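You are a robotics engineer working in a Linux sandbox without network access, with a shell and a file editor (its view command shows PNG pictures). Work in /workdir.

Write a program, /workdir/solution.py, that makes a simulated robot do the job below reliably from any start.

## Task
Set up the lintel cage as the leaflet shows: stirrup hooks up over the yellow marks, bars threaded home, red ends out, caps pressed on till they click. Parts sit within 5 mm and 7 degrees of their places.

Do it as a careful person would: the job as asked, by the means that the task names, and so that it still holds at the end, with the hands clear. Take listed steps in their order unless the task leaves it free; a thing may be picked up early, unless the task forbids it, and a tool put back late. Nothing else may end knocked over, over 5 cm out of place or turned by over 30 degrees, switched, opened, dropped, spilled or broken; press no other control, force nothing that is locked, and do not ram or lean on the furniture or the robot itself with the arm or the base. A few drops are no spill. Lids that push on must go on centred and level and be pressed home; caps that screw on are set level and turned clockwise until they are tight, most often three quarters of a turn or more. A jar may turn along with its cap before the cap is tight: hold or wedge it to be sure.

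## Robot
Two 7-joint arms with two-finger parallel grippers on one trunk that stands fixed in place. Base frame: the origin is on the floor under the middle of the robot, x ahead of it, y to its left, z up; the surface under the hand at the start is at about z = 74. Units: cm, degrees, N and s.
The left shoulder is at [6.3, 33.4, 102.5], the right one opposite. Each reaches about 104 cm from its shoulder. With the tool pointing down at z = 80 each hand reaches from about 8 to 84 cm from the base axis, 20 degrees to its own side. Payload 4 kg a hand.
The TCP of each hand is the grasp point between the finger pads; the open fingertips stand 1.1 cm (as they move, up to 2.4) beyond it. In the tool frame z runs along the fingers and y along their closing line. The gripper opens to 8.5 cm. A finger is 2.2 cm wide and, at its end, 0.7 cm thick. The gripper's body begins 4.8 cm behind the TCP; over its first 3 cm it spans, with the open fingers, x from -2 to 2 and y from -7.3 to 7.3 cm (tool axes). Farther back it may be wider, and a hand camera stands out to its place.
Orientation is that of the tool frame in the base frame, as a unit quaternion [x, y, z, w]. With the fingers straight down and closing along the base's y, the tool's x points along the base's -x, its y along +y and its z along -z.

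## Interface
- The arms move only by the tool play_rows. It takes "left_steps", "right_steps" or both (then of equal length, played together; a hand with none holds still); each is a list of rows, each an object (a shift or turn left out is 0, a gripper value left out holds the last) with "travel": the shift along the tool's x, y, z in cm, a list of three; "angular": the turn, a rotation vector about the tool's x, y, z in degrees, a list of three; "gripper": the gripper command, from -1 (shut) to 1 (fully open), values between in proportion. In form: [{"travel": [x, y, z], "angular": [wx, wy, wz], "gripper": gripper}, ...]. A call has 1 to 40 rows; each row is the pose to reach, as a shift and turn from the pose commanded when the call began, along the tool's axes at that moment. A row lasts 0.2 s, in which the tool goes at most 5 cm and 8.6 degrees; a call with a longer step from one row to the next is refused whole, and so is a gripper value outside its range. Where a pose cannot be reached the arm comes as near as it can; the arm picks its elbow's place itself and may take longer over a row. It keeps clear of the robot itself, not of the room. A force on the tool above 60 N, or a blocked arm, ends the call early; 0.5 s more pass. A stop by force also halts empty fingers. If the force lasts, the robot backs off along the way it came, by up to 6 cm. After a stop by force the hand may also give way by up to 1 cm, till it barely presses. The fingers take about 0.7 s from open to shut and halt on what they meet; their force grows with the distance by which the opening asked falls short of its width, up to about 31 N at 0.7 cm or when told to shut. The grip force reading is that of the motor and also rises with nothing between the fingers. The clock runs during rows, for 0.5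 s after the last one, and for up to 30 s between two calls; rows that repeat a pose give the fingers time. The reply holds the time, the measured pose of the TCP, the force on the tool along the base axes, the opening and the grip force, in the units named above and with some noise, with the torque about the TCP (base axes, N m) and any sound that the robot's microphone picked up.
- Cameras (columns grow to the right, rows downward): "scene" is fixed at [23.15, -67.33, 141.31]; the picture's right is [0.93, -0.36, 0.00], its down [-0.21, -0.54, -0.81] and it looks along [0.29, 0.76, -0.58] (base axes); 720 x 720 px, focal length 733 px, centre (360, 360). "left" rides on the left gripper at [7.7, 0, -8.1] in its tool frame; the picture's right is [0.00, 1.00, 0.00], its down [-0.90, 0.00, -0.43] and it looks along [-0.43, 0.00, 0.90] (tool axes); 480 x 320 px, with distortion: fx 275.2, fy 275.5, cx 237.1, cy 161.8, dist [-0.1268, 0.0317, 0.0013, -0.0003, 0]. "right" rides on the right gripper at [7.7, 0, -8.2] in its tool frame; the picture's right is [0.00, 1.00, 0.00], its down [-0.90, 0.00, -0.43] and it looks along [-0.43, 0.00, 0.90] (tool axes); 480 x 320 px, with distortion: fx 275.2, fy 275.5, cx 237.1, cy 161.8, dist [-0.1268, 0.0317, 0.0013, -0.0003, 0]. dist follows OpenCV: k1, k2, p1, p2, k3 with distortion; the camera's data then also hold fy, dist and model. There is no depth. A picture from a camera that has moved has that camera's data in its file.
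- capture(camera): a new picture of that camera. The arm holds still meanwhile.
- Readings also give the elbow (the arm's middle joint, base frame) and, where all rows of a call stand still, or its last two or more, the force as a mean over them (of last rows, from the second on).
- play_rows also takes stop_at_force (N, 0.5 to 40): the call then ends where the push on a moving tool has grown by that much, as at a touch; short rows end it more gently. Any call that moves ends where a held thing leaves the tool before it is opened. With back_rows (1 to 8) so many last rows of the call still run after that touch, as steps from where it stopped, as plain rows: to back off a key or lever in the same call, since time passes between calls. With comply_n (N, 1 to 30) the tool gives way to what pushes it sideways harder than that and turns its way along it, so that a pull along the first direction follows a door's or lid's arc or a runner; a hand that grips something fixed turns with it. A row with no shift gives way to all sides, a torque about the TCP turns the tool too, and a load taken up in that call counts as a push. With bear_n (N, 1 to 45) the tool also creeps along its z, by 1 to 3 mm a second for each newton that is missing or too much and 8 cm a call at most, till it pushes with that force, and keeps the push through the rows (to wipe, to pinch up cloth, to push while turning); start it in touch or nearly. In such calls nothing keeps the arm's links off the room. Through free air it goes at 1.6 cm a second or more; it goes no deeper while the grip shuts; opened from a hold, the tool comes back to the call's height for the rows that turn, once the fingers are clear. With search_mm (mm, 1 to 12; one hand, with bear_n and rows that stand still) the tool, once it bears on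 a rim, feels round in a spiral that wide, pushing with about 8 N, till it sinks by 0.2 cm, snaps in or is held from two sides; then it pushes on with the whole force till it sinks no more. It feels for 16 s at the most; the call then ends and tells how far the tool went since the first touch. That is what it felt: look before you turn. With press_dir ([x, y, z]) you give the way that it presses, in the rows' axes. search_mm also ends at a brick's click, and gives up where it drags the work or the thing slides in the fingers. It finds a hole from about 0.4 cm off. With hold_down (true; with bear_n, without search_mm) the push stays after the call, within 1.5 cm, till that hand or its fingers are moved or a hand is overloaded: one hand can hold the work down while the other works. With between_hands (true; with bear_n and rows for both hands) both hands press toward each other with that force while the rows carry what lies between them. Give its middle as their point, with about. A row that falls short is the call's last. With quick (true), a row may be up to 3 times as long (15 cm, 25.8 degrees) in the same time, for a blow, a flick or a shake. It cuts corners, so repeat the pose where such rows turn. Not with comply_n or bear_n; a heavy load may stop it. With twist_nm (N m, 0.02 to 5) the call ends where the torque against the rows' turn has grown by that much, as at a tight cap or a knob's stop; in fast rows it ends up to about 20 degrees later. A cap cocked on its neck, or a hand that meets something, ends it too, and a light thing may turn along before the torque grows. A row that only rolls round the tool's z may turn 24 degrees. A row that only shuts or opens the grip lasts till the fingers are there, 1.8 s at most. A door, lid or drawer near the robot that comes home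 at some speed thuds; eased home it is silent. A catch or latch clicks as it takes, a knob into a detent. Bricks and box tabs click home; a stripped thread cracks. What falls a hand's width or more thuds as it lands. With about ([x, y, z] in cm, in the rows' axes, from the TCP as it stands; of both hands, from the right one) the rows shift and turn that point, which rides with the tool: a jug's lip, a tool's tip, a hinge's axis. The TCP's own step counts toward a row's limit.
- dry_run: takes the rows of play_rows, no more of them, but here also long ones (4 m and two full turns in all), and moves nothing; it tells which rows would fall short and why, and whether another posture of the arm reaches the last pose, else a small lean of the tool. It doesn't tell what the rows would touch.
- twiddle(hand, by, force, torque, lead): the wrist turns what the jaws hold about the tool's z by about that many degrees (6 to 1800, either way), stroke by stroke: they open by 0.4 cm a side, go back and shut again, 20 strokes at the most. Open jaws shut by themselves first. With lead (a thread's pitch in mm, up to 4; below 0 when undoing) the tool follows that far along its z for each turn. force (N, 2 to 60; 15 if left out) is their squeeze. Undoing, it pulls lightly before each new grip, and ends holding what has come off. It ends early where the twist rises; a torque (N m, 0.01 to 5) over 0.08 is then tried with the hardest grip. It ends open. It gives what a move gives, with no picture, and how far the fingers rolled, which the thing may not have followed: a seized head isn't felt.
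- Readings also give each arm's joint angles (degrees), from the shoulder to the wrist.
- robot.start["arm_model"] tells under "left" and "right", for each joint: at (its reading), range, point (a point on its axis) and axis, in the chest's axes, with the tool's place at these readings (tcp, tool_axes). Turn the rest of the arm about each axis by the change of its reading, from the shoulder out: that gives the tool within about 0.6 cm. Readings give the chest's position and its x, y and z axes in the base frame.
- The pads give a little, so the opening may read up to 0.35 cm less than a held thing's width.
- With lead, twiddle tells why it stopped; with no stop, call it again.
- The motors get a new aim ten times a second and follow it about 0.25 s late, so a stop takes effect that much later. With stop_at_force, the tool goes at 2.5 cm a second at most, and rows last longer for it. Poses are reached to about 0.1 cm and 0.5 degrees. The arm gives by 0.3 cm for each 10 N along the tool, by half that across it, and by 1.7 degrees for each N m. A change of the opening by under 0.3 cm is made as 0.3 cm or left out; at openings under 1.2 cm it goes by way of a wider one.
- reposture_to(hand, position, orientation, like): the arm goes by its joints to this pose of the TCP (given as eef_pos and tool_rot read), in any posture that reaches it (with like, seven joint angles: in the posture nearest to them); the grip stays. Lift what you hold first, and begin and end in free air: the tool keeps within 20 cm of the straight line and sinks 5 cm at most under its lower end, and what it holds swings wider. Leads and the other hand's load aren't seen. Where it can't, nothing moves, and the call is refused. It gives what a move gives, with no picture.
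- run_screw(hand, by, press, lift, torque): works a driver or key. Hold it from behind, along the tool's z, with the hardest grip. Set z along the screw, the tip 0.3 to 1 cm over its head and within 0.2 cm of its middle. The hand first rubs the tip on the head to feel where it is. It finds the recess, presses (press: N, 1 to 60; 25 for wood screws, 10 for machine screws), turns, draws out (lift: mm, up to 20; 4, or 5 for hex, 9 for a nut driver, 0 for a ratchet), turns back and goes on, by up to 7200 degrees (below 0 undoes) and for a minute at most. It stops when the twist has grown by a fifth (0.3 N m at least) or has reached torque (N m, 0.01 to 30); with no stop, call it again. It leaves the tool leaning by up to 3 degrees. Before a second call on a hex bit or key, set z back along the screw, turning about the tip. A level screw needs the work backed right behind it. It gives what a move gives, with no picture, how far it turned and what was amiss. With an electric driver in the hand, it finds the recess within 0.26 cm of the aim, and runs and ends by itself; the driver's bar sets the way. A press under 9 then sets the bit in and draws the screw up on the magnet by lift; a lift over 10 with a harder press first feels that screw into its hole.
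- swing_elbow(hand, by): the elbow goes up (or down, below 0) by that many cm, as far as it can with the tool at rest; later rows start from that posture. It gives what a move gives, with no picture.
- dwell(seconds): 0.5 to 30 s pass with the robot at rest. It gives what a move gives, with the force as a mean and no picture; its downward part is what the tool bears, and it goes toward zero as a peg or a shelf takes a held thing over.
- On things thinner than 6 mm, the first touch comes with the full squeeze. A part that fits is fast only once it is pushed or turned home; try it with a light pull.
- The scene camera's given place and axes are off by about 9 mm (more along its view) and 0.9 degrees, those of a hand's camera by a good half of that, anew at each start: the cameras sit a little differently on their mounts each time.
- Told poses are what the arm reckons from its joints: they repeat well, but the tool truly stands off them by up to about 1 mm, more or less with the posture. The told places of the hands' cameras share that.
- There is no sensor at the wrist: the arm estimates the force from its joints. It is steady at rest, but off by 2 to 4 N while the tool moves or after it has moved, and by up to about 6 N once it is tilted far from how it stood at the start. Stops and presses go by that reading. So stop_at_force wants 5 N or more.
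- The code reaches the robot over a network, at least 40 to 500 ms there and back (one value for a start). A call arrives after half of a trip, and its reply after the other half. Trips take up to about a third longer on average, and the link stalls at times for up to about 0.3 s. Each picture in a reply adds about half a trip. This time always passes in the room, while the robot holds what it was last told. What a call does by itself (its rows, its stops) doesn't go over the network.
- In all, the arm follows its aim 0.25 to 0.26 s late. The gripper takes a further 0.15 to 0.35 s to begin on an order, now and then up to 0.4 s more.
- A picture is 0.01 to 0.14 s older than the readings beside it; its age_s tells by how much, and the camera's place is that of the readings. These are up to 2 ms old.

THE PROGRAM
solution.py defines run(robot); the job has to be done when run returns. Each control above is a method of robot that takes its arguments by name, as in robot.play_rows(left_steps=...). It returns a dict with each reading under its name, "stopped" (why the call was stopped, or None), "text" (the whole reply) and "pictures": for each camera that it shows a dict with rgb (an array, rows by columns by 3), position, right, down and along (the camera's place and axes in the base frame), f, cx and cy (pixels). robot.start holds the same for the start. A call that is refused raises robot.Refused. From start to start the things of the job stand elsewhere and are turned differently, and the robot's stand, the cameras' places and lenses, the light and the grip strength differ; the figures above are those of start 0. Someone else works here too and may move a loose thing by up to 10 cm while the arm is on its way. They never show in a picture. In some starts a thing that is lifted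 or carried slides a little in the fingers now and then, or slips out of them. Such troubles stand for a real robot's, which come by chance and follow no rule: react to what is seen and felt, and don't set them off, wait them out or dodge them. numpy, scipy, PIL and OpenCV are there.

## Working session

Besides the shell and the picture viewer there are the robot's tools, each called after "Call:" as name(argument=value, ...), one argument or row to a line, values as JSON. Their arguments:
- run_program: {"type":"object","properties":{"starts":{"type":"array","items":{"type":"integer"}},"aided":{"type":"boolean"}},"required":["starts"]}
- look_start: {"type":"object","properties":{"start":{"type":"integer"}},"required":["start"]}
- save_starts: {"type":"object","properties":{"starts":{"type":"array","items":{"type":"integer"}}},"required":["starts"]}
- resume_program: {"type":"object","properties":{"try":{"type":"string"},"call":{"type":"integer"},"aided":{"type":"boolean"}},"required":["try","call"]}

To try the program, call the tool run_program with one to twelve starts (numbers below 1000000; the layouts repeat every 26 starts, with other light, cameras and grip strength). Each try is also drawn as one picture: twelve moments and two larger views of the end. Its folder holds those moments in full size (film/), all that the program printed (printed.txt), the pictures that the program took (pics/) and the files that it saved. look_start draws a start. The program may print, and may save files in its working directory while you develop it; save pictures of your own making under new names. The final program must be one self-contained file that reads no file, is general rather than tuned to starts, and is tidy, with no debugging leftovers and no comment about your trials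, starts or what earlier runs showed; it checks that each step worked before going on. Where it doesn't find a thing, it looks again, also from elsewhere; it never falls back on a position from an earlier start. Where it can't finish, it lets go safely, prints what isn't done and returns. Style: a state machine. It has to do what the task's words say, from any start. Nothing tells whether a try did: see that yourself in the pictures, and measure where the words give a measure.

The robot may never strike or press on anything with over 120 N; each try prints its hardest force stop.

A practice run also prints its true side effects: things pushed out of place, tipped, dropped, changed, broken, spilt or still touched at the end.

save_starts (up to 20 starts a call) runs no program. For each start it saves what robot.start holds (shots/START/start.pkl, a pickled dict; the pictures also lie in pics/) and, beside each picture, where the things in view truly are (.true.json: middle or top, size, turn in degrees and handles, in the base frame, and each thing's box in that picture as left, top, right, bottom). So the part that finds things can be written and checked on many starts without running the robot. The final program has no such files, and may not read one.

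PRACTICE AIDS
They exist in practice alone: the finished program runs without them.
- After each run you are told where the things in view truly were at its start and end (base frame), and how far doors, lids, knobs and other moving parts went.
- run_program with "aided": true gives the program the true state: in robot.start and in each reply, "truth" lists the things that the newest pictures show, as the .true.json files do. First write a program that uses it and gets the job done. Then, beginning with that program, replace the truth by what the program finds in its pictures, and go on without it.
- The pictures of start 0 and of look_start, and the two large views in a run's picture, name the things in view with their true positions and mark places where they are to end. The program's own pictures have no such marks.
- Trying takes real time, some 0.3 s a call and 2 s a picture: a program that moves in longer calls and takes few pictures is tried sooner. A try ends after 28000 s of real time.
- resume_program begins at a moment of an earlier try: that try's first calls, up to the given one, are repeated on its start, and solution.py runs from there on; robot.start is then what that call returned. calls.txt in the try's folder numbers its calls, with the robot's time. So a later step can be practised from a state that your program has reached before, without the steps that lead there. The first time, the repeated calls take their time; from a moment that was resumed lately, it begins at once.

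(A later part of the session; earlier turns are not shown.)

```bash
cd /workdir && ls -la . src dev && cat src/00_head.py src/10_arm.py
```

```text
.:
total 84
drwxr-xr-x 10 agent agent  4096 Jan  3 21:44 .
drwxr-xr-x 22 root  root   4096 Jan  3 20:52 ..
drwxr-xr-x  2 agent agent  4096 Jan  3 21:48 __pycache__
drwxr-xr-x  2 agent agent  4096 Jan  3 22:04 dev
drwxr-xr-x  2 agent agent  4096 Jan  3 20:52 pics
drwxr-xr-x 28 agent agent  4096 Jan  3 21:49 runs
drwxr-xr-x 28 agent agent  4096 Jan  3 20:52 shots
-rw-r--r--  1 agent agent 38103 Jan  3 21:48 solution.py
drwxr-xr-x  2 agent agent  4096 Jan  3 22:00 src
drwxr-xr-x  3 agent agent  4096 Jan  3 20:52 start0
drwxr-xr-x  2 agent agent  4096 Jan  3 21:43 v

dev:
total 51496
drwxr-xr-x  2 agent agent     4096 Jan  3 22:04 .
drwxr-xr-x 10 agent agent     4096 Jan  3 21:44 ..
-rw-r--r--  1 agent agent     1994 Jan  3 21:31 ana.py
-rwxr-xr-x  1 agent agent      178 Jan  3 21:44 build.sh
-rw-r--r--  1 agent agent      408 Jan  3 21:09 cal3.npy
-rw-r--r--  1 agent agent      734 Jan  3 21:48 calls.py
-rw-r--r--  1 agent agent     4210 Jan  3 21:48 d1.py
-rw-r--r--  1 agent agent     1474 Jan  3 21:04 e1.py
-rw-r--r--  1 agent agent     1700 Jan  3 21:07 e2.py
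-rw-r--r--  1 agent agent     4494 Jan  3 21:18 e3.py
-rw-r--r--  1 agent agent     1318 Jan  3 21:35 e4.py
-rw-r--r--  1 agent agent     2621 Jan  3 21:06 kin0.py
-rw-r--r--  1 agent agent    32374 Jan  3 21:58 lab.pkl
-rw-r--r--  1 agent agent      173 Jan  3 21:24 lg.sh
-rw-r--r--  1 agent agent     2401 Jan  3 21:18 lib0.py
-rw-r--r--  1 agent agent      865 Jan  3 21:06 mont.py
-rw-r--r--  1 agent agent     3757 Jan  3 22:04 off.py
-rw-r--r--  1 agent agent      589 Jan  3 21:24 rec.py
-rw-r--r--  1 agent agent     1220 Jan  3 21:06 t1.py
-rw-r--r--  1 agent agent     1866 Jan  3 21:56 t10.py
-rw-r--r--  1 agent agent     3855 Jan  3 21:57 t11.py
-rw-r--r--  1 agent agent     1704 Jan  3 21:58 t12.py
-rw-r--r--  1 agent agent     1132 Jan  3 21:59 t13.py
-rw-r--r--  1 agent agent     1108 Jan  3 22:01 t14.py
-rw-r--r--  1 agent agent     1534 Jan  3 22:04 t15.py
-rw-r--r--  1 agent agent     1743 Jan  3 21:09 t2.py
-rw-r--r--  1 agent agent     3515 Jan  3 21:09 t3.py
-rw-r--r--  1 agent agent     4379 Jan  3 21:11 t4.py
-rw-r--r--  1 agent agent      432 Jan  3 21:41 t5.py
-rw-r--r--  1 agent agent      513 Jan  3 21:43 t6.py
-rw-r--r--  1 agent agent     1120 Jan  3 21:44 t7.py
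-rw-r--r--  1 agent agent      943 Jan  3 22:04 t8.py
-rw-r--r--  1 agent agent     1199 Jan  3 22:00 t9.py
-rw-r--r--  1 agent agent     1392 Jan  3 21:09 vis0.py
-rw-r--r--  1 agent agent 52549424 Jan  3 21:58 wire.npz

src:
total 80
drwxr-xr-x  2 agent agent 4096 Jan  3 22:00 .
drwxr-xr-x 10 agent agent 4096 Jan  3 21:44 ..
-rw-r--r--  1 agent agent 5419 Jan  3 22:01 00_head.py
-rw-r--r--  1 agent agent 8914 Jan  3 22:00 10_arm.py
-rw-r--r--  1 agent agent 1339 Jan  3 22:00 15_wire.py
-rw-r--r--  1 agent agent 9194 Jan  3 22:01 20_view.py
-rw-r--r--  1 agent agent 5950 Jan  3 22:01 30_jig.py
-rw-r--r--  1 agent agent 9550 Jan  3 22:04 40_parts.py
-rw-r--r--  1 agent agent 6174 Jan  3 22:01 45_find.py
-rw-r--r--  1 agent agent 6050 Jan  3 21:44 50_room.py
"""Sets up a lintel cage in its jig: five stirrups, four bars and four caps.

The left hand sets the stirrups; the right hand threads the bars and presses the caps on.
Whichever hand is free watches the other one with its camera. Things are found by fitting
their outlines to several pictures at once, after both hand cameras have been calibrated on
the jig. The class Job at the end is the state machine.

Units are cm, degrees and N. A pose is a 4 x 4 matrix in the robot's base frame.
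"""
import itertools
from functools import cached_property, partial

import cv2
import numpy as np
from scipy.ndimage import gaussian_filter1d
from scipy.spatial import cKDTree
from scipy.spatial.transform import Rotation

# The jig, in its own frame: the origin lies in the middle of its bed, x runs across it,
# y along it from the entry plate to the end plate, and z up.
BENCH_Z = 74.0
BED_HEIGHT = 3.5
SLOT_Y = (-11.0, -5.5, 0.0, 5.5, 11.0)
POST_HEIGHT = 5.0
HOLE_X = (3.125, -3.125)
HOLE_Z = (1.3, 9.57)
ENTRY_Y = -17.39
PLATE_Y = 15.0
HOME_Y = 16.9
JIG_BOXES = (
    [((-7.0, -17.8, -BED_HEIGHT), (7.0, 17.8, 0.0)),
     ((-5.3, ENTRY_Y, 0.0), (5.3, -PLATE_Y, 12.0)),
     ((-5.3, PLATE_Y, 0.0), (5.3, 17.3, 12.0))]
    + [((x - 0.75, y - 0.8, 0.0), (x + 0.75, y + 0.8, POST_HEIGHT))
       for x in (-4.45, 4.45) for y in SLOT_Y])

FULL_OPENING = 8.5
CAMERA_IN_TOOL = np.array([[0.0, -0.9028, -0.43, 7.7],
                           [1.0, 0.0, 0.0, 0.0],
                           [0.0, -0.43, 0.9028, -8.1],
                           [0.0, 0.0, 0.0, 1.0]])
X, Y, Z = np.eye(3)
RANDOM = np.random.default_rng(0)


class Setback(Exception):
    """A step did not work out; the job looks at the bench again and goes on from there."""


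# ----------------------------------------------------------------------------- geometry

def unit(vectors):
    vectors = np.asarray(vectors)
    return vectors / (np.linalg.norm(vectors, axis=-1, keepdims=True) + 1e-9)


def turn(rotation_vector):
    return Rotation.from_rotvec(rotation_vector, degrees=True).as_matrix()


def turn_vector(rotation):
    return Rotation.from_matrix(rotation).as_rotvec(degrees=True)


def make_pose(position=(0.0, 0.0, 0.0), rotation=np.eye(3)):
    """One pose, or a stack of them."""
    position, rotation = np.asarray(position), np.asarray(rotation)
    pose = np.zeros(np.broadcast_shapes(position.shape[:-1], rotation.shape[:-2]) + (4, 4))
    pose[..., :3, :3], pose[..., :3, 3], pose[..., 3, 3] = rotation, position, 1.0
    return pose


def place(pose):
    return pose[..., :3, 3]


def axes(pose):
    return pose[..., :3, :3]


def inverse(pose):
    return make_pose(-axes(pose).T @ place(pose), axes(pose).T)


def rotate(pose, vectors):
    return np.asarray(vectors, float) @ np.swapaxes(axes(pose), -1, -2)


def transform(pose, points):
    return rotate(pose, points) + (place(pose) if pose.ndim == 2 else place(pose)[:, None])


def shifted(pose, shift):
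    return make_pose(place(pose) + shift, axes(pose))


def nudged(pose, change):
    """The pose shifted along its own axes by change[:3] and turned about them by change[3:]."""
    change = np.asarray(change, float)
    return pose @ make_pose(change[..., :3], turn(change[..., 3:]))


def gap(first, second):
    """The distance and the angle between two poses."""
    return (np.linalg.norm(place(first) - place(second)),
            np.linalg.norm(turn_vector(axes(first).T @ axes(second))))


def tool_axes(yaw, lean=0.0):
    """Fingers down with the camera looking along yaw; a lean swings the fingers that way too."""
    return turn(yaw * Z) @ turn((180.0 - lean) * Y)


def between(start, end, step, angle_step=7.5):
    """Evenly spaced poses after start, up to and including end."""
    distance, angle = gap(start, end)
    count = int(max(1, np.ceil(distance / step), np.ceil(angle / angle_step)))
    share = np.arange(1, count + 1)[:, None] / count
    change = inverse(start) @ end
    return list(nudged(start, share * np.r_[place(change), turn_vector(axes(change))]))


def boxes_at(pose, boxes):
    """Boxes given by two corners in the frame of a pose, as (frame, lows, highs)."""
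    corners = np.array(boxes, float)
    return pose, corners.min(axis=1), corners.max(axis=1)


def fingertip(opening):
    """How far the fingertips stand beyond the TCP."""
    return np.sqrt(5.7 ** 2 - (opening / 2 - 0.55) ** 2) - 3.3


def finger_boxes(opening):
    tip, half = fingertip(opening), opening / 2
    return [((-wide, side * (half + inner), tip - back), (wide, side * (half + outer), tip - front))
            for side in (-1, 1)
            for wide, inner, outer, front, back in ((1.1, 0.0, 0.75, 0.0, 2.0),
                                                    (1.1, 0.0, 1.4, 2.0, 3.8),
                                                    (1.5, 0.1, 2.7, 3.7, 5.8),
                                                    (1.9, 0.8, 4.2, 4.8, 7.5))]


def hand_boxes(opening):
    """The fingers, the gripper's body, the wrist and the cameras, in the tool's frame."""
    return finger_boxes(opening) + [((-2.0, -7.3, -9.0), (2.0, 7.3, -4.8)),
                                    ((-4.6, -4.6, -36.0), (4.6, 4.6, -8.0)),
                                    ((4.0, -2.4, -13.0), (10.5, 2.4, -6.8)),
                                    ((4.0, -4.7, -19.5), (9.0, 4.7, -13.5)),
                                    ((-7.0, -2.2, -14.5), (-4.0, 2.2, -9.5))]


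# --------------------------------------------------------------------------------- arms

class Kinematics:
    """One arm's joints, for choosing postures that stay clear of their limits."""

    SWIVEL = 2
    SWIVELS = (0, -20, 20, -40, 40, -60, 60, -75, 75)
    HAND_LENGTH = 31.0

    def __init__(self, start, side):
        model = start["arm_model"][side]
        chest = make_pose(start["chest position"], np.array(start["chest axes"]).T)
        self.zero = np.array(model["at"], float)
        self.limits = np.array(model["range"], float)
        self.points = transform(chest, model["point"])
        self.axes = unit(rotate(chest, model["axis"]))
        self.tool = chest @ make_pose(model["tcp"], np.array(model["tool_axes"]).T)
        self.skews = np.cross(np.eye(3), self.axes[:, None])
        self.shoulder = self.points[1]
        self.span = np.linalg.norm(self.points[[3, 5]] - self.points[[1, 3]], axis=1).sum()

    def forward(self, joints):
        """The tool's pose, and each joint's point and axis."""
        angles = np.radians(joints - self.zero)[:, None, None]
        turns = (np.eye(3) + np.sin(angles) * self.skews
                 + (1 - np.cos(angles)) * self.skews @ self.skews)
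        rotation, shift = np.eye(3), np.zeros(3)
        points, directions = np.empty((7, 3)), np.empty((7, 3))
        for k in range(7):
            points[k], directions[k] = rotation @ self.points[k] + shift, rotation @ self.axes[k]
            rotation = rotation @ turns[k]
            shift = points[k] - rotation @ self.points[k]
        return make_pose(shift, rotation) @ self.tool, points, directions

    def solve(self, goal, joints):
        """The joints next to the given ones that reach the goal with the same swivel, or None."""
        joints = np.array(joints, float)
        for _ in range(25):
            pose, points, directions = self.forward(joints)
            error = np.r_[place(goal) - place(pose),
                          30 * np.radians(turn_vector(axes(goal) @ axes(pose).T))]
            if np.abs(error).max() < 0.05:
                return joints
            jacobian = np.c_[np.cross(directions, place(pose) - points), 30 * directions].T
            jacobian[:, self.SWIVEL] = 0.0
            step = np.degrees(jacobian.T @ np.linalg.solve(jacobian @ jacobian.T + np.eye(6), error))
            joints += step * min(1.0, 25 / np.abs(step).max())
        return None

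    def strain(self, joints):
        """How awkward a posture is; infinite if it cannot be taken."""
        if joints is None:
            return np.inf
        margins = np.minimum(joints - self.limits[:, 0], self.limits[:, 1] - joints)
        margins = np.r_[margins, abs(joints[5]) + 5]
        if margins.min() < 10:
            return np.inf
        return (joints[self.SWIVEL] / 60) ** 2 + (np.maximum(0, 35 - margins) ** 2).sum() / 150

    def posture(self, goal):
        """The easiest elbow-up posture for a pose, or None."""
        wrist = place(goal) - self.HAND_LENGTH * goal[:3, 2] - self.shoulder
        if np.linalg.norm(wrist) > self.span:
            return None
        bearing = np.degrees(np.arctan2(wrist[1], wrist[0])) * self.axes[0, 2]
        best = None
        for swivel in self.SWIVELS:
            if (swivel / 60) ** 2 >= self.strain(best):
                break
            seed = np.array([bearing + swivel / 2, 35, swivel, 80, 0, 65, 0], float)
            pose, _, directions = self.forward(seed)
            seed[6] = turn_vector(axes(goal) @ axes(pose).T) @ directions[6]
            joints = self.solve(goal, seed)
            if joints is not None:
                best = min(best, (joints + 180) % 360 - 180, key=self.strain)
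        return best

    def track(self, joints, poses):
        """The posture after following the poses, or None if that runs into a limit."""
        for pose in poses:
            joints = self.solve(pose, joints)
            if joints is None or min((joints - self.limits[:, 0]).min(),
                                     (self.limits[:, 1] - joints).min()) < 6:
                return None
        return joints


class Link:
    """The robot and its newest readings."""

    def __init__(self, robot):
        self.robot = robot
        self.readings = robot.start

    def call(self, control, **arguments):
        try:
            reply = getattr(self.robot, control)(**arguments)
        except self.robot.Refused as refusal:
            raise Setback(f"the robot refused {control}: {refusal}") from None
        if "time" in reply:
            self.readings = reply
        return reply

    def heard(self, *sounds):
        return any(sound in str(self.readings.get("heard", "")) for sound in sounds)


class Arm:
    """Moves one hand through poses, and keeps track of the pose that is commanded."""

    def __init__(self, link, side):
        self.link, self.side = link, side
        self.kinematics = Kinematics(link.robot.start, side)
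        self.aim = self.pose
        self.mount = np.zeros(6)
        self.tint = np.zeros(3)
        self.other = None
        self.load = None
        self.load_in_tool = None

    def reading(self, name):
        return np.array(self.link.readings[f"{self.side}_{name}"], float)

    @property
    def pose(self):
        rotation = Rotation.from_quat(self.reading("tool_rot")).as_matrix()
        return make_pose(self.reading("eef_pos"), rotation)

    @property
    def joints(self):
        return self.reading("joint angles")

    @property
    def opening(self):
        return float(self.reading("width"))

    @property
    def force(self):
        return self.reading("wrist_force")

    def solids(self, pose):
        """The hand and what it holds, with the tool at a pose."""
        solids = [boxes_at(pose, hand_boxes(self.opening))]
        if self.load:
            solids.append(boxes_at(pose @ self.load_in_tool, self.load.BOXES))
        return solids

    def play(self, rows, **options):
        return self.link.call("play_rows", **{f"{self.side}_steps": rows}, **options)

    def next_rows(self, poses):
        """As many of the poses as fit into one call, as rows."""
        rows, previous = [], np.zeros(3)
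        for pose in poses[:40]:
            change = inverse(self.aim) @ pose
            angular = turn_vector(axes(change))
            if rows and np.linalg.norm(angular - previous) > 8.5:
                break
            rows.append({"travel": place(change).tolist(), "angular": angular.tolist()})
            previous = angular
        return rows

    def follow(self, waypoints, step=3.5, guard=None):
        """Goes straight from one waypoint to the next. False if a push of guard N ended that."""
        poses = []
        for start, end in zip([self.aim] + waypoints, waypoints):
            if max(gap(start, end)) > 0.005:
                poses += between(start, end, step)
        options = {} if guard is None else {"stop_at_force": guard}
        while poses:
            rows = self.next_rows(poses)
            heading = unit(place(poses[len(rows) - 1]) - place(self.aim))
            stopped = self.play(rows, **options)["stopped"]
            if stopped:
                if "row's line" in stopped:
                    progress = (place(self.pose) - place(self.aim)) @ heading
                    self.aim = shifted(self.aim, progress * heading)
                else:
                    self.aim = self.pose
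                if guard is not None and "as was asked" in stopped:
                    return False
                raise Setback(stopped.split(";")[0])
            self.aim, poses = poses[len(rows) - 1], poses[len(rows):]
        return True

    def move(self, waypoints, step=3.5):
        """Follows waypoints through free air and makes sure that the hand has arrived."""
        goal = waypoints[-1]
        for allowed in (0.15, 0.25, 0.4):
            self.follow(waypoints, step)
            distance, angle = gap(self.pose, goal)
            if distance < allowed and angle < 4 * allowed:
                return
            self.link.call("dwell", seconds=0.5)
            self.aim, waypoints, step = self.pose, [goal], 1.0
            if distance > 3:
                break
        raise Setback(f"the {self.side} hand fell short by {distance:.1f} cm")

    def reposture(self, goal, joints):
        stopped = self.link.call(
            "reposture_to", hand=self.side, position=place(goal).tolist(),
            orientation=Rotation.from_matrix(axes(goal)).as_quat().tolist(),
            like=joints.tolist())["stopped"]
        self.aim = self.pose if stopped else goal
        if stopped:
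            raise Setback(stopped.split(";")[0])

    def open_to(self, opening):
        self.play([{"gripper": float(np.clip(2 * opening / FULL_OPENING - 1, -1, 1))}])

    def look(self):
        return View(self.link.call("capture", camera=self.side)["pictures"][self.side], self)
```

```bash
cd /workdir && cat src/15_wire.py src/20_view.py src/30_jig.py
```

```text
# ----------------------------------------------------------------------------- pictures

# A small network that tells rusty wire from wood, shadows and paint by the colours across a line.
# Each row is one hidden unit: fifteen input weights, its bias and its output weight.
WIRE_UNITS = np.float32([
    [-167, -351, 189, 120, 609, -292, -169, -563, 180, 10, -80, -119, -10, 8, 52, 1, 10],
    [6, 19, -3, -8, -273, 207, -202, 184, -330, 66, -69, 274, -4, 2, 3, 1, 10],
    [3, -7, 10, -3, -37, 20, 9, 177, -121, -2, -67, -15, 7, -65, -131, -3, -10],
    [-2, 98, -6, -29, 56, 42, -110, -298, 94, 9, -9, 67, -9, 34, 49, 4, -10],
    [13, -12, 28, -2, 0, 25, 3, 201, -134, -18, -36, 76, 17, 71, -46, 12, -10],
    [6, -64, 22, -3, -47, -56, -14, -255, 50, 18, 102, -41, 5, -415, -48, -3, -10],
    [21, 105, 150, -61, 81, -324, 31, -52, -124, -1, 139, 98, -1, 8, -16, 13, -10],
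    [3, -22, -48, -22, -155, 168, -43, -11, -27, 10, 40, 65, -34, 105, 57, -12, -10],
    [-8, -176, -105, -28, 293, 247, 29, -84, -142, -43, 217, 97, 24, 20, -127, -18, -10],
    [-2, -15, -60, -128, -350, 117, 36, 78, -417, -67, -108, 196, 0, -70, -22, 15, -10],
    [-55, -179, -16, 93, 118, 66, -23, -41, -27, 17, 33, 14, 14, -257, -96, 29, -10],
    [-17, -79, -23, 14, 581, 244, 13, -132, -107, 4, -36, -19, 9, 415, 416, -27, -10]]) / 10
WIRE_BIAS = 8.7

# The layers of a picture: in each of them one material is brighter than the wood around it.
YELLOW, DARK, RED, STEEL = range(4)
COMPASS = np.array([(np.cos(angle), np.sin(angle)) for angle in np.arange(8) * np.pi / 8], np.float32)


class View:
    """A picture from a hand's camera, with the hand's state at that moment."""

    def __init__(self, picture, arm):
        self.arm = arm
        self.rgb = np.asarray(picture["rgb"], np.float32)
        self.size = np.array(self.rgb.shape[1::-1])
        red, green, blue = np.log(np.array(cv2.split(cv2.GaussianBlur(self.rgb, (0, 0), 0.7))) + 12)
        self.tones = np.dstack([green, red - green, blue - green])
        self.tint = np.median(self.tones[::3, ::3], axis=(0, 1))
        told = np.array([picture["right"], picture["down"], picture["along"]], float).T
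        self.told = make_pose(picture["position"], Rotation.from_matrix(told).as_matrix())
        self.focal = np.array([picture["f"], picture.get("fy", picture["f"])], float)
        self.centre = np.array([picture["cx"], picture["cy"]], float)
        self.distortion = np.array(picture.get("dist", np.zeros(5)), float)
        self.hands = [boxes_at(arm.pose, finger_boxes(arm.opening)),
                      boxes_at(arm.other.pose, hand_boxes(arm.other.opening))]

    @property
    def pose(self):
        """Where the camera is, going by the calibration of its mount."""
        return nudged(self.told, self.arm.mount)

    @cached_property
    def balanced(self):
        """The tones relative to the picture's brightness and to the camera's colour cast."""
        return self.tones - np.float32([self.tint[0], *self.arm.tint[1:]])

    @cached_property
    def layers(self):
        bright, reddish, bluish = cv2.split(100 * self.balanced)
        return [-reddish - bluish, -2 * np.exp((bright + reddish) / 100 + 4), reddish + bluish, bluish - reddish]

    @cached_property
    def streaks(self):
        """The tones smeared at right angles to each compass direction, one below the other."""
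        return np.vstack([np.mean([sample(self.balanced, self.pixel_grid() + step * normal[::-1] * (1, -1))
                                   for step in range(-5, 6, 2)], axis=0) for normal in COMPASS])

    @cached_property
    def wire_maps(self):
        """For each compass direction, the percent chance that a pixel is the middle of a distant wire."""
        odds = np.array([self.wire_odds(self.pixel_grid(), normal, 2.7) for normal in COMPASS])
        return np.uint8(50 + 50 * np.tanh(odds / 2 + 0.6))

    def pixel_grid(self):
        return np.float32(np.dstack(np.meshgrid(*map(np.arange, self.size))))

    def wire_odds(self, pixels, normals, radius):
        """The log odds that a wire of a radius (in pixels) runs through each pixel, across its normal."""
        band = np.float32(compass_index(normals)[..., None] * (0, self.size[1]))
        first, second, middle, third, fourth = (
            sample(self.streaks, np.clip(pixels + offset * normals, 0, np.float32(self.size - 1)) + band)
            for offset in (-radius - 2, -radius / 2, 0, radius / 2, radius + 2))
        sides, odds = [tap - middle for tap in (first, second, third, fourth)], WIRE_BIAS
        for taps in (sides, sides[::-1]):
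            inputs = np.concatenate(taps + [middle], axis=-1)
            odds += np.maximum(inputs @ WIRE_UNITS[:, :15].T + WIRE_UNITS[:, 15], 0) @ WIRE_UNITS[:, 16]
        return odds

    def project(self, points, pose=None):
        """The pixels of points, and which of them lie in the picture."""
        pose = self.pose if pose is None else pose
        local = (points - place(pose)) @ axes(pose)
        depth = np.maximum(local[..., 2], 0.5)
        x, y = local[..., 0] / depth, local[..., 1] / depth
        k1, k2, p1, p2, k3 = self.distortion
        r2 = np.minimum(x * x + y * y, 2.5)
        gain = 1 + r2 * (k1 + r2 * (k2 + r2 * k3)) + 2 * p1 * y + 2 * p2 * x
        u = self.focal[0] * (x * gain + p2 * r2) + self.centre[0]
        v = self.focal[1] * (y * gain + p1 * r2) + self.centre[1]
        inside = ((depth > 2) & (r2 < 2.5) & (u > 3) & (v > 3)
                  & (u < self.size[0] - 4) & (v < self.size[1] - 4))
        return np.stack([u, v], axis=-1), inside

    def rays(self, pixels):
        matrix = np.array([[self.focal[0], 0, self.centre[0]], [0, self.focal[1], self.centre[1]], Z])
        flat = cv2.undistortPoints(np.array(pixels, float).reshape(-1, 1, 2), matrix, self.distortion)
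        return unit(rotate(self.pose, np.c_[flat[:, 0], np.ones(len(flat))]))

    def hidden(self, points, solids=(), slack=0.25):
        """Which points lie behind a hand or one of the solids."""
        result = np.zeros(len(points), bool)
        eye = place(self.pose)
        distance = np.linalg.norm(points - eye, axis=1)
        for frame, lows, highs in (*self.hands, *solids):
            start = (eye - place(frame)) @ axes(frame)
            sight = np.float32(((points - eye) @ axes(frame)).T[:, None] + 1e-6)
            first = np.float32(lows - 0.05 - start).T[..., None] / sight
            second = np.float32(highs + 0.05 - start).T[..., None] / sight
            enter, leave = np.minimum(first, second).max(axis=0), np.maximum(first, second).min(axis=0)
            result |= ((enter < leave) & (enter > 0) & (enter < 1 - slack / distance)).any(axis=0)
        return result

    def sees(self, points, solids=()):
        return self.project(points)[1] & ~self.hidden(points, solids)

    def normals(self, outline):
        """The pixels of an outline and its outward normals in the picture."""
        pixels = self.project(outline.points)[0]
        along = unit(self.project(outline.points + 0.02 * outline.tangents)[0] - pixels)
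        outward = self.project(outline.points + 0.02 * outline.outward)[0] - pixels
        normals = along[..., ::-1] * (1, -1)
        return pixels, normals * np.sign((normals * outward).sum(axis=-1, keepdims=True))

    def contrast(self, pixels, normals, layers):
        """How much brighter the inside of each edge is than its outside; pixels is (edges, ..., 2)."""
        result = np.zeros(pixels.shape[:-1], np.float32)
        for layer in np.unique(layers):
            mine = layers == layer
            result[mine] = (sample(self.layers[layer], pixels[mine] - 1.2 * normals[mine])
                            - sample(self.layers[layer], pixels[mine] + 1.2 * normals[mine]))
        return result


def compass_index(normals):
    return np.rint(np.arctan2(normals[..., 1], normals[..., 0]) * 8 / np.pi).astype(int) % 8


def sample(image, pixels):
    """An image's values at pixels of any shape (..., 2)."""
    flat = np.asarray(pixels, np.float32).reshape(-1, 2)
    padded = np.zeros((len(flat) // 1024 + 1, 1024, 2), np.float32)
    padded.reshape(-1, 2)[:len(flat)] = flat
    values = cv2.remap(image, padded, None, cv2.INTER_LINEAR, borderMode=cv2.BORDER_REPLICATE)
    return values.reshape(-1, *image.shape[2:])[:len(flat)].reshape(np.shape(pixels)[:-1] + image.shape[2:])


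def nearest_peaks(measure, pixels, normals, reach):
    """For each pixel, where a measure peaks within reach along its normal, and how high."""
    reach = np.reshape(reach, (-1, 1))
    widest = np.ceil(reach.max(initial=1)) + 1
    offsets = np.arange(-widest, widest + 0.1, 0.5)
    profile = measure(pixels[:, None] + offsets[:, None] * normals[:, None], normals[:, None])
    before, middle, after = profile[:, :-2], profile[:, 1:-1], profile[:, 2:]
    peaks = middle * ((middle >= before) & (middle >= after) & (np.abs(offsets[1:-1]) <= reach))
    best = (peaks * np.exp(-0.5 * (offsets[1:-1] / reach) ** 2)).argmax(axis=1)
    rows = np.arange(len(best))
    before, middle, after = before[rows, best], peaks[rows, best], after[rows, best]
    fraction = 0.25 * (after - before) / np.maximum(2 * middle - before - after, 1e-3)
    offset = offsets[best + 1] + np.clip(fraction, -0.25, 0.25)
    return pixels + offset[:, None] * normals, middle


class Outline:
    """Points on the edges of a thing, with the layer in which each edge shows."""

    def __init__(self, points, tangents, outward, layers):
        self.points, self.tangents, self.outward, self.layers = points, tangents, outward, layers

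    def at(self, pose):
        return Outline(transform(pose, self.points), rotate(pose, self.tangents),
                       rotate(pose, self.outward), self.layers)

    def only(self, chosen):
        return Outline(self.points[chosen], self.tangents[chosen], self.outward[chosen],
                       self.layers[chosen])


def adjust(misfit, values, spread, tolerance):
    """A few robust Gauss-Newton steps on a misfit in pixels; the values are drawn to zero by spread."""
    prior = np.diag((0.5 / np.asarray(spread, float)) ** 2)
    errors = misfit(values)
    jacobian = np.array([(misfit(values + 1e-3 * e) - errors) / 1e-3 for e in np.eye(len(values))]).T
    step = np.zeros(len(values))
    for _ in range(4):
        weighted = jacobian.T / (1 + ((errors + jacobian @ step) / tolerance) ** 2)
        step = -np.linalg.solve(weighted @ jacobian + prior, weighted @ errors + prior @ values)
    return values + step


# ------------------------------------------------------------------------------ the jig

def mark_patches(side, y):
    """A slot's yellow marks on one side, on the bed and on the post: (middle, half, half, normal)."""
    return [(np.array([6.21 * side, y, 0.0]), 0.69 * X, 1.38 * Y, Z),
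            (np.array([5.26 * side, y, 2.61]), 1.37 * Z, 0.9 * Y, side * X)]


def jig_outline():
    """The rims of the holes and of every place for a mark, with their faces' normals and middles."""
    rows = []
    for side, y in itertools.product((-1, 1), SLOT_Y):
        for middle, first, second, face in mark_patches(side, y):
            for out, along in ((first, second), (-first, second), (second, first), (-second, first)):
                rows += [(middle + out + share * along, unit(along), unit(out), YELLOW, face, middle)
                         for share in (-0.6, -0.2, 0.2, 0.6)]
    for y, radius, face in ((PLATE_Y, 1.18, -Y), (-PLATE_Y, 0.57, Y), (ENTRY_Y, 1.08, -Y)):
        for x, z, angle in itertools.product(HOLE_X, HOLE_Z, np.arange(0, 360, 22.5)):
            out, middle = turn(angle * Y) @ X, np.array([x, y, z])
            rows.append((middle + radius * out, np.cross(out, Y), out, DARK, face, middle))
    *outline, faces, middles = (np.array(column) for column in zip(*rows))
    return Outline(*outline), faces, middles


def spot_jig(view):
    """The jig's rough pose from its two rows of blue posts, and how clearly they show (0 to 1)."""
    cell = 0.4
    xs, ys = np.arange(25, 100, cell), np.arange(-60, 85, cell)
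    level = BENCH_Z + BED_HEIGHT
    grid = np.stack(np.broadcast_arrays(xs[:, None], ys, level + POST_HEIGHT - 0.6), axis=-1)
    logs = np.log(cv2.GaussianBlur(view.rgb, (0, 0), 1.5) + 10)
    seen = view.sees(grid.reshape(-1, 3)).reshape(grid.shape[:2])
    blue = np.where(seen, sample(logs[..., 2] - logs[..., 0], view.project(grid)[0]), np.nan)

    def at(image, offset):
        return np.roll(image, tuple(-np.round(offset[:2] / cell).astype(int)), axis=(0, 1))

    best = (0.0, None)
    for yaw in np.arange(-40, 41, 2.0):
        rotation = turn(yaw * Z)
        beside = np.maximum(at(blue, 2.75 * rotation[:, 1]), at(blue, -2.75 * rotation[:, 1]))
        post = np.nan_to_num(np.clip((blue - beside - 0.15) / 0.6, 0, 1))
        post = cv2.GaussianBlur(cv2.dilate(post, np.ones((3, 3))), (0, 0), 1.0)
        score = np.mean([at(post, rotation @ (x, y, 0)) for x in (-4.45, 4.45) for y in SLOT_Y], axis=0)
        row, column = np.unravel_index(score.argmax(), score.shape)
        if score[row, column] > best[0]:
            best = (score[row, column], make_pose((xs[row], ys[column], level), rotation))
    return best


def calibrate(jig, views):
    """Fits the jig's pose and the cameras' mounts to the views. Gives the pose and each view's match."""
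    outline, faces, middles = jig_outline()
    arms = list(dict.fromkeys(view.arm for view in views))
    spread = np.r_[3, 3, 0.3, 0.02, 0.02, 10, np.tile([0.5] * 3 + [0.6] * 3, len(arms))]
    values = np.concatenate([np.zeros(6)] + [arm.mount for arm in arms])
    shifts = np.mgrid[-21:22:1.5, -21:22:1.5].reshape(2, -1).T

    def match(view, pose, reach, slide):
        edges = outline.at(pose)
        facing = (unit(place(view.pose) - edges.points) * rotate(pose, faces)).sum(axis=1) > 0.3
        index = np.flatnonzero(facing & view.sees(edges.points, [boxes_at(pose, JIG_BOXES)]))
        pixels, normals = view.normals(edges.only(index))
        layers, shift = edges.layers[index], np.zeros(2)
        if slide:
            contrast = view.contrast(pixels[:, None] + shifts, 2 * normals[:, None], layers)
            shift = shifts[np.clip(contrast, -20, 60).sum(axis=0).argmax()]
        inner = view.project(transform(pose, (outline.points[index] + middles[index]) / 2))[0]
        there = (layers == DARK) | (sample(view.layers[YELLOW], inner + shift) > 30)
        found, contrast = nearest_peaks(partial(view.contrast, layers=layers), pixels + shift, normals, reach)
        good = there & (contrast > 12)
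        close = good & (np.linalg.norm(found - pixels, axis=1) < 1.2)
        return view, index[good], found[good], normals[good], close.sum() / max(there.sum(), 20)

    def misfit(values):
        points, errors = transform(nudged(jig, values[:6]), outline.points), []
        for view, index, found, normals, _ in matches:
            camera = nudged(view.told, values[6:].reshape(-1, 6)[arms.index(view.arm)])
            errors.append(((view.project(points[index], camera)[0] - found) * normals).sum(axis=1))
        return np.concatenate(errors)

    for arm in arms:
        arm.tint = np.median([view.tint for view in views if view.arm is arm], axis=0)
    for stage, reach in enumerate((6, 5, 5, 3, 2, 2, 1.5)):
        matches = [match(view, nudged(jig, values[:6]), reach, stage < 2) for view in views]
        values = adjust(misfit, values, spread, max(0.4, reach / 3))
        for arm, mount in zip(arms, values[6:].reshape(-1, 6)):
            arm.mount = mount
    return nudged(jig, values[:6]), [share for *_, share in matches]


def marked_sides(jig, views):
    """For each slot the side of the jig (-1 or 1 along its x) that bears the yellow mark."""
    solids, sides = [boxes_at(jig, JIG_BOXES)], []
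    for y in SLOT_Y:
        yellowness = []
        for side in (-1, 1):
            points = transform(jig, [middle + 0.1 * face + share * along for share in (-0.6, 0, 0.6)
                                     for middle, _, along, face in mark_patches(side, y)])
            values = [sample(view.layers[YELLOW], view.project(points)[0])[view.sees(points, solids)]
                      for view in views]
            yellowness.append(np.median(np.concatenate(values + [[0.0]])))
        if abs(yellowness[1] - yellowness[0]) < 15:
            raise Setback("a yellow mark does not show")
        sides.append(1 if yellowness[1] > yellowness[0] else -1)
    return sides
```

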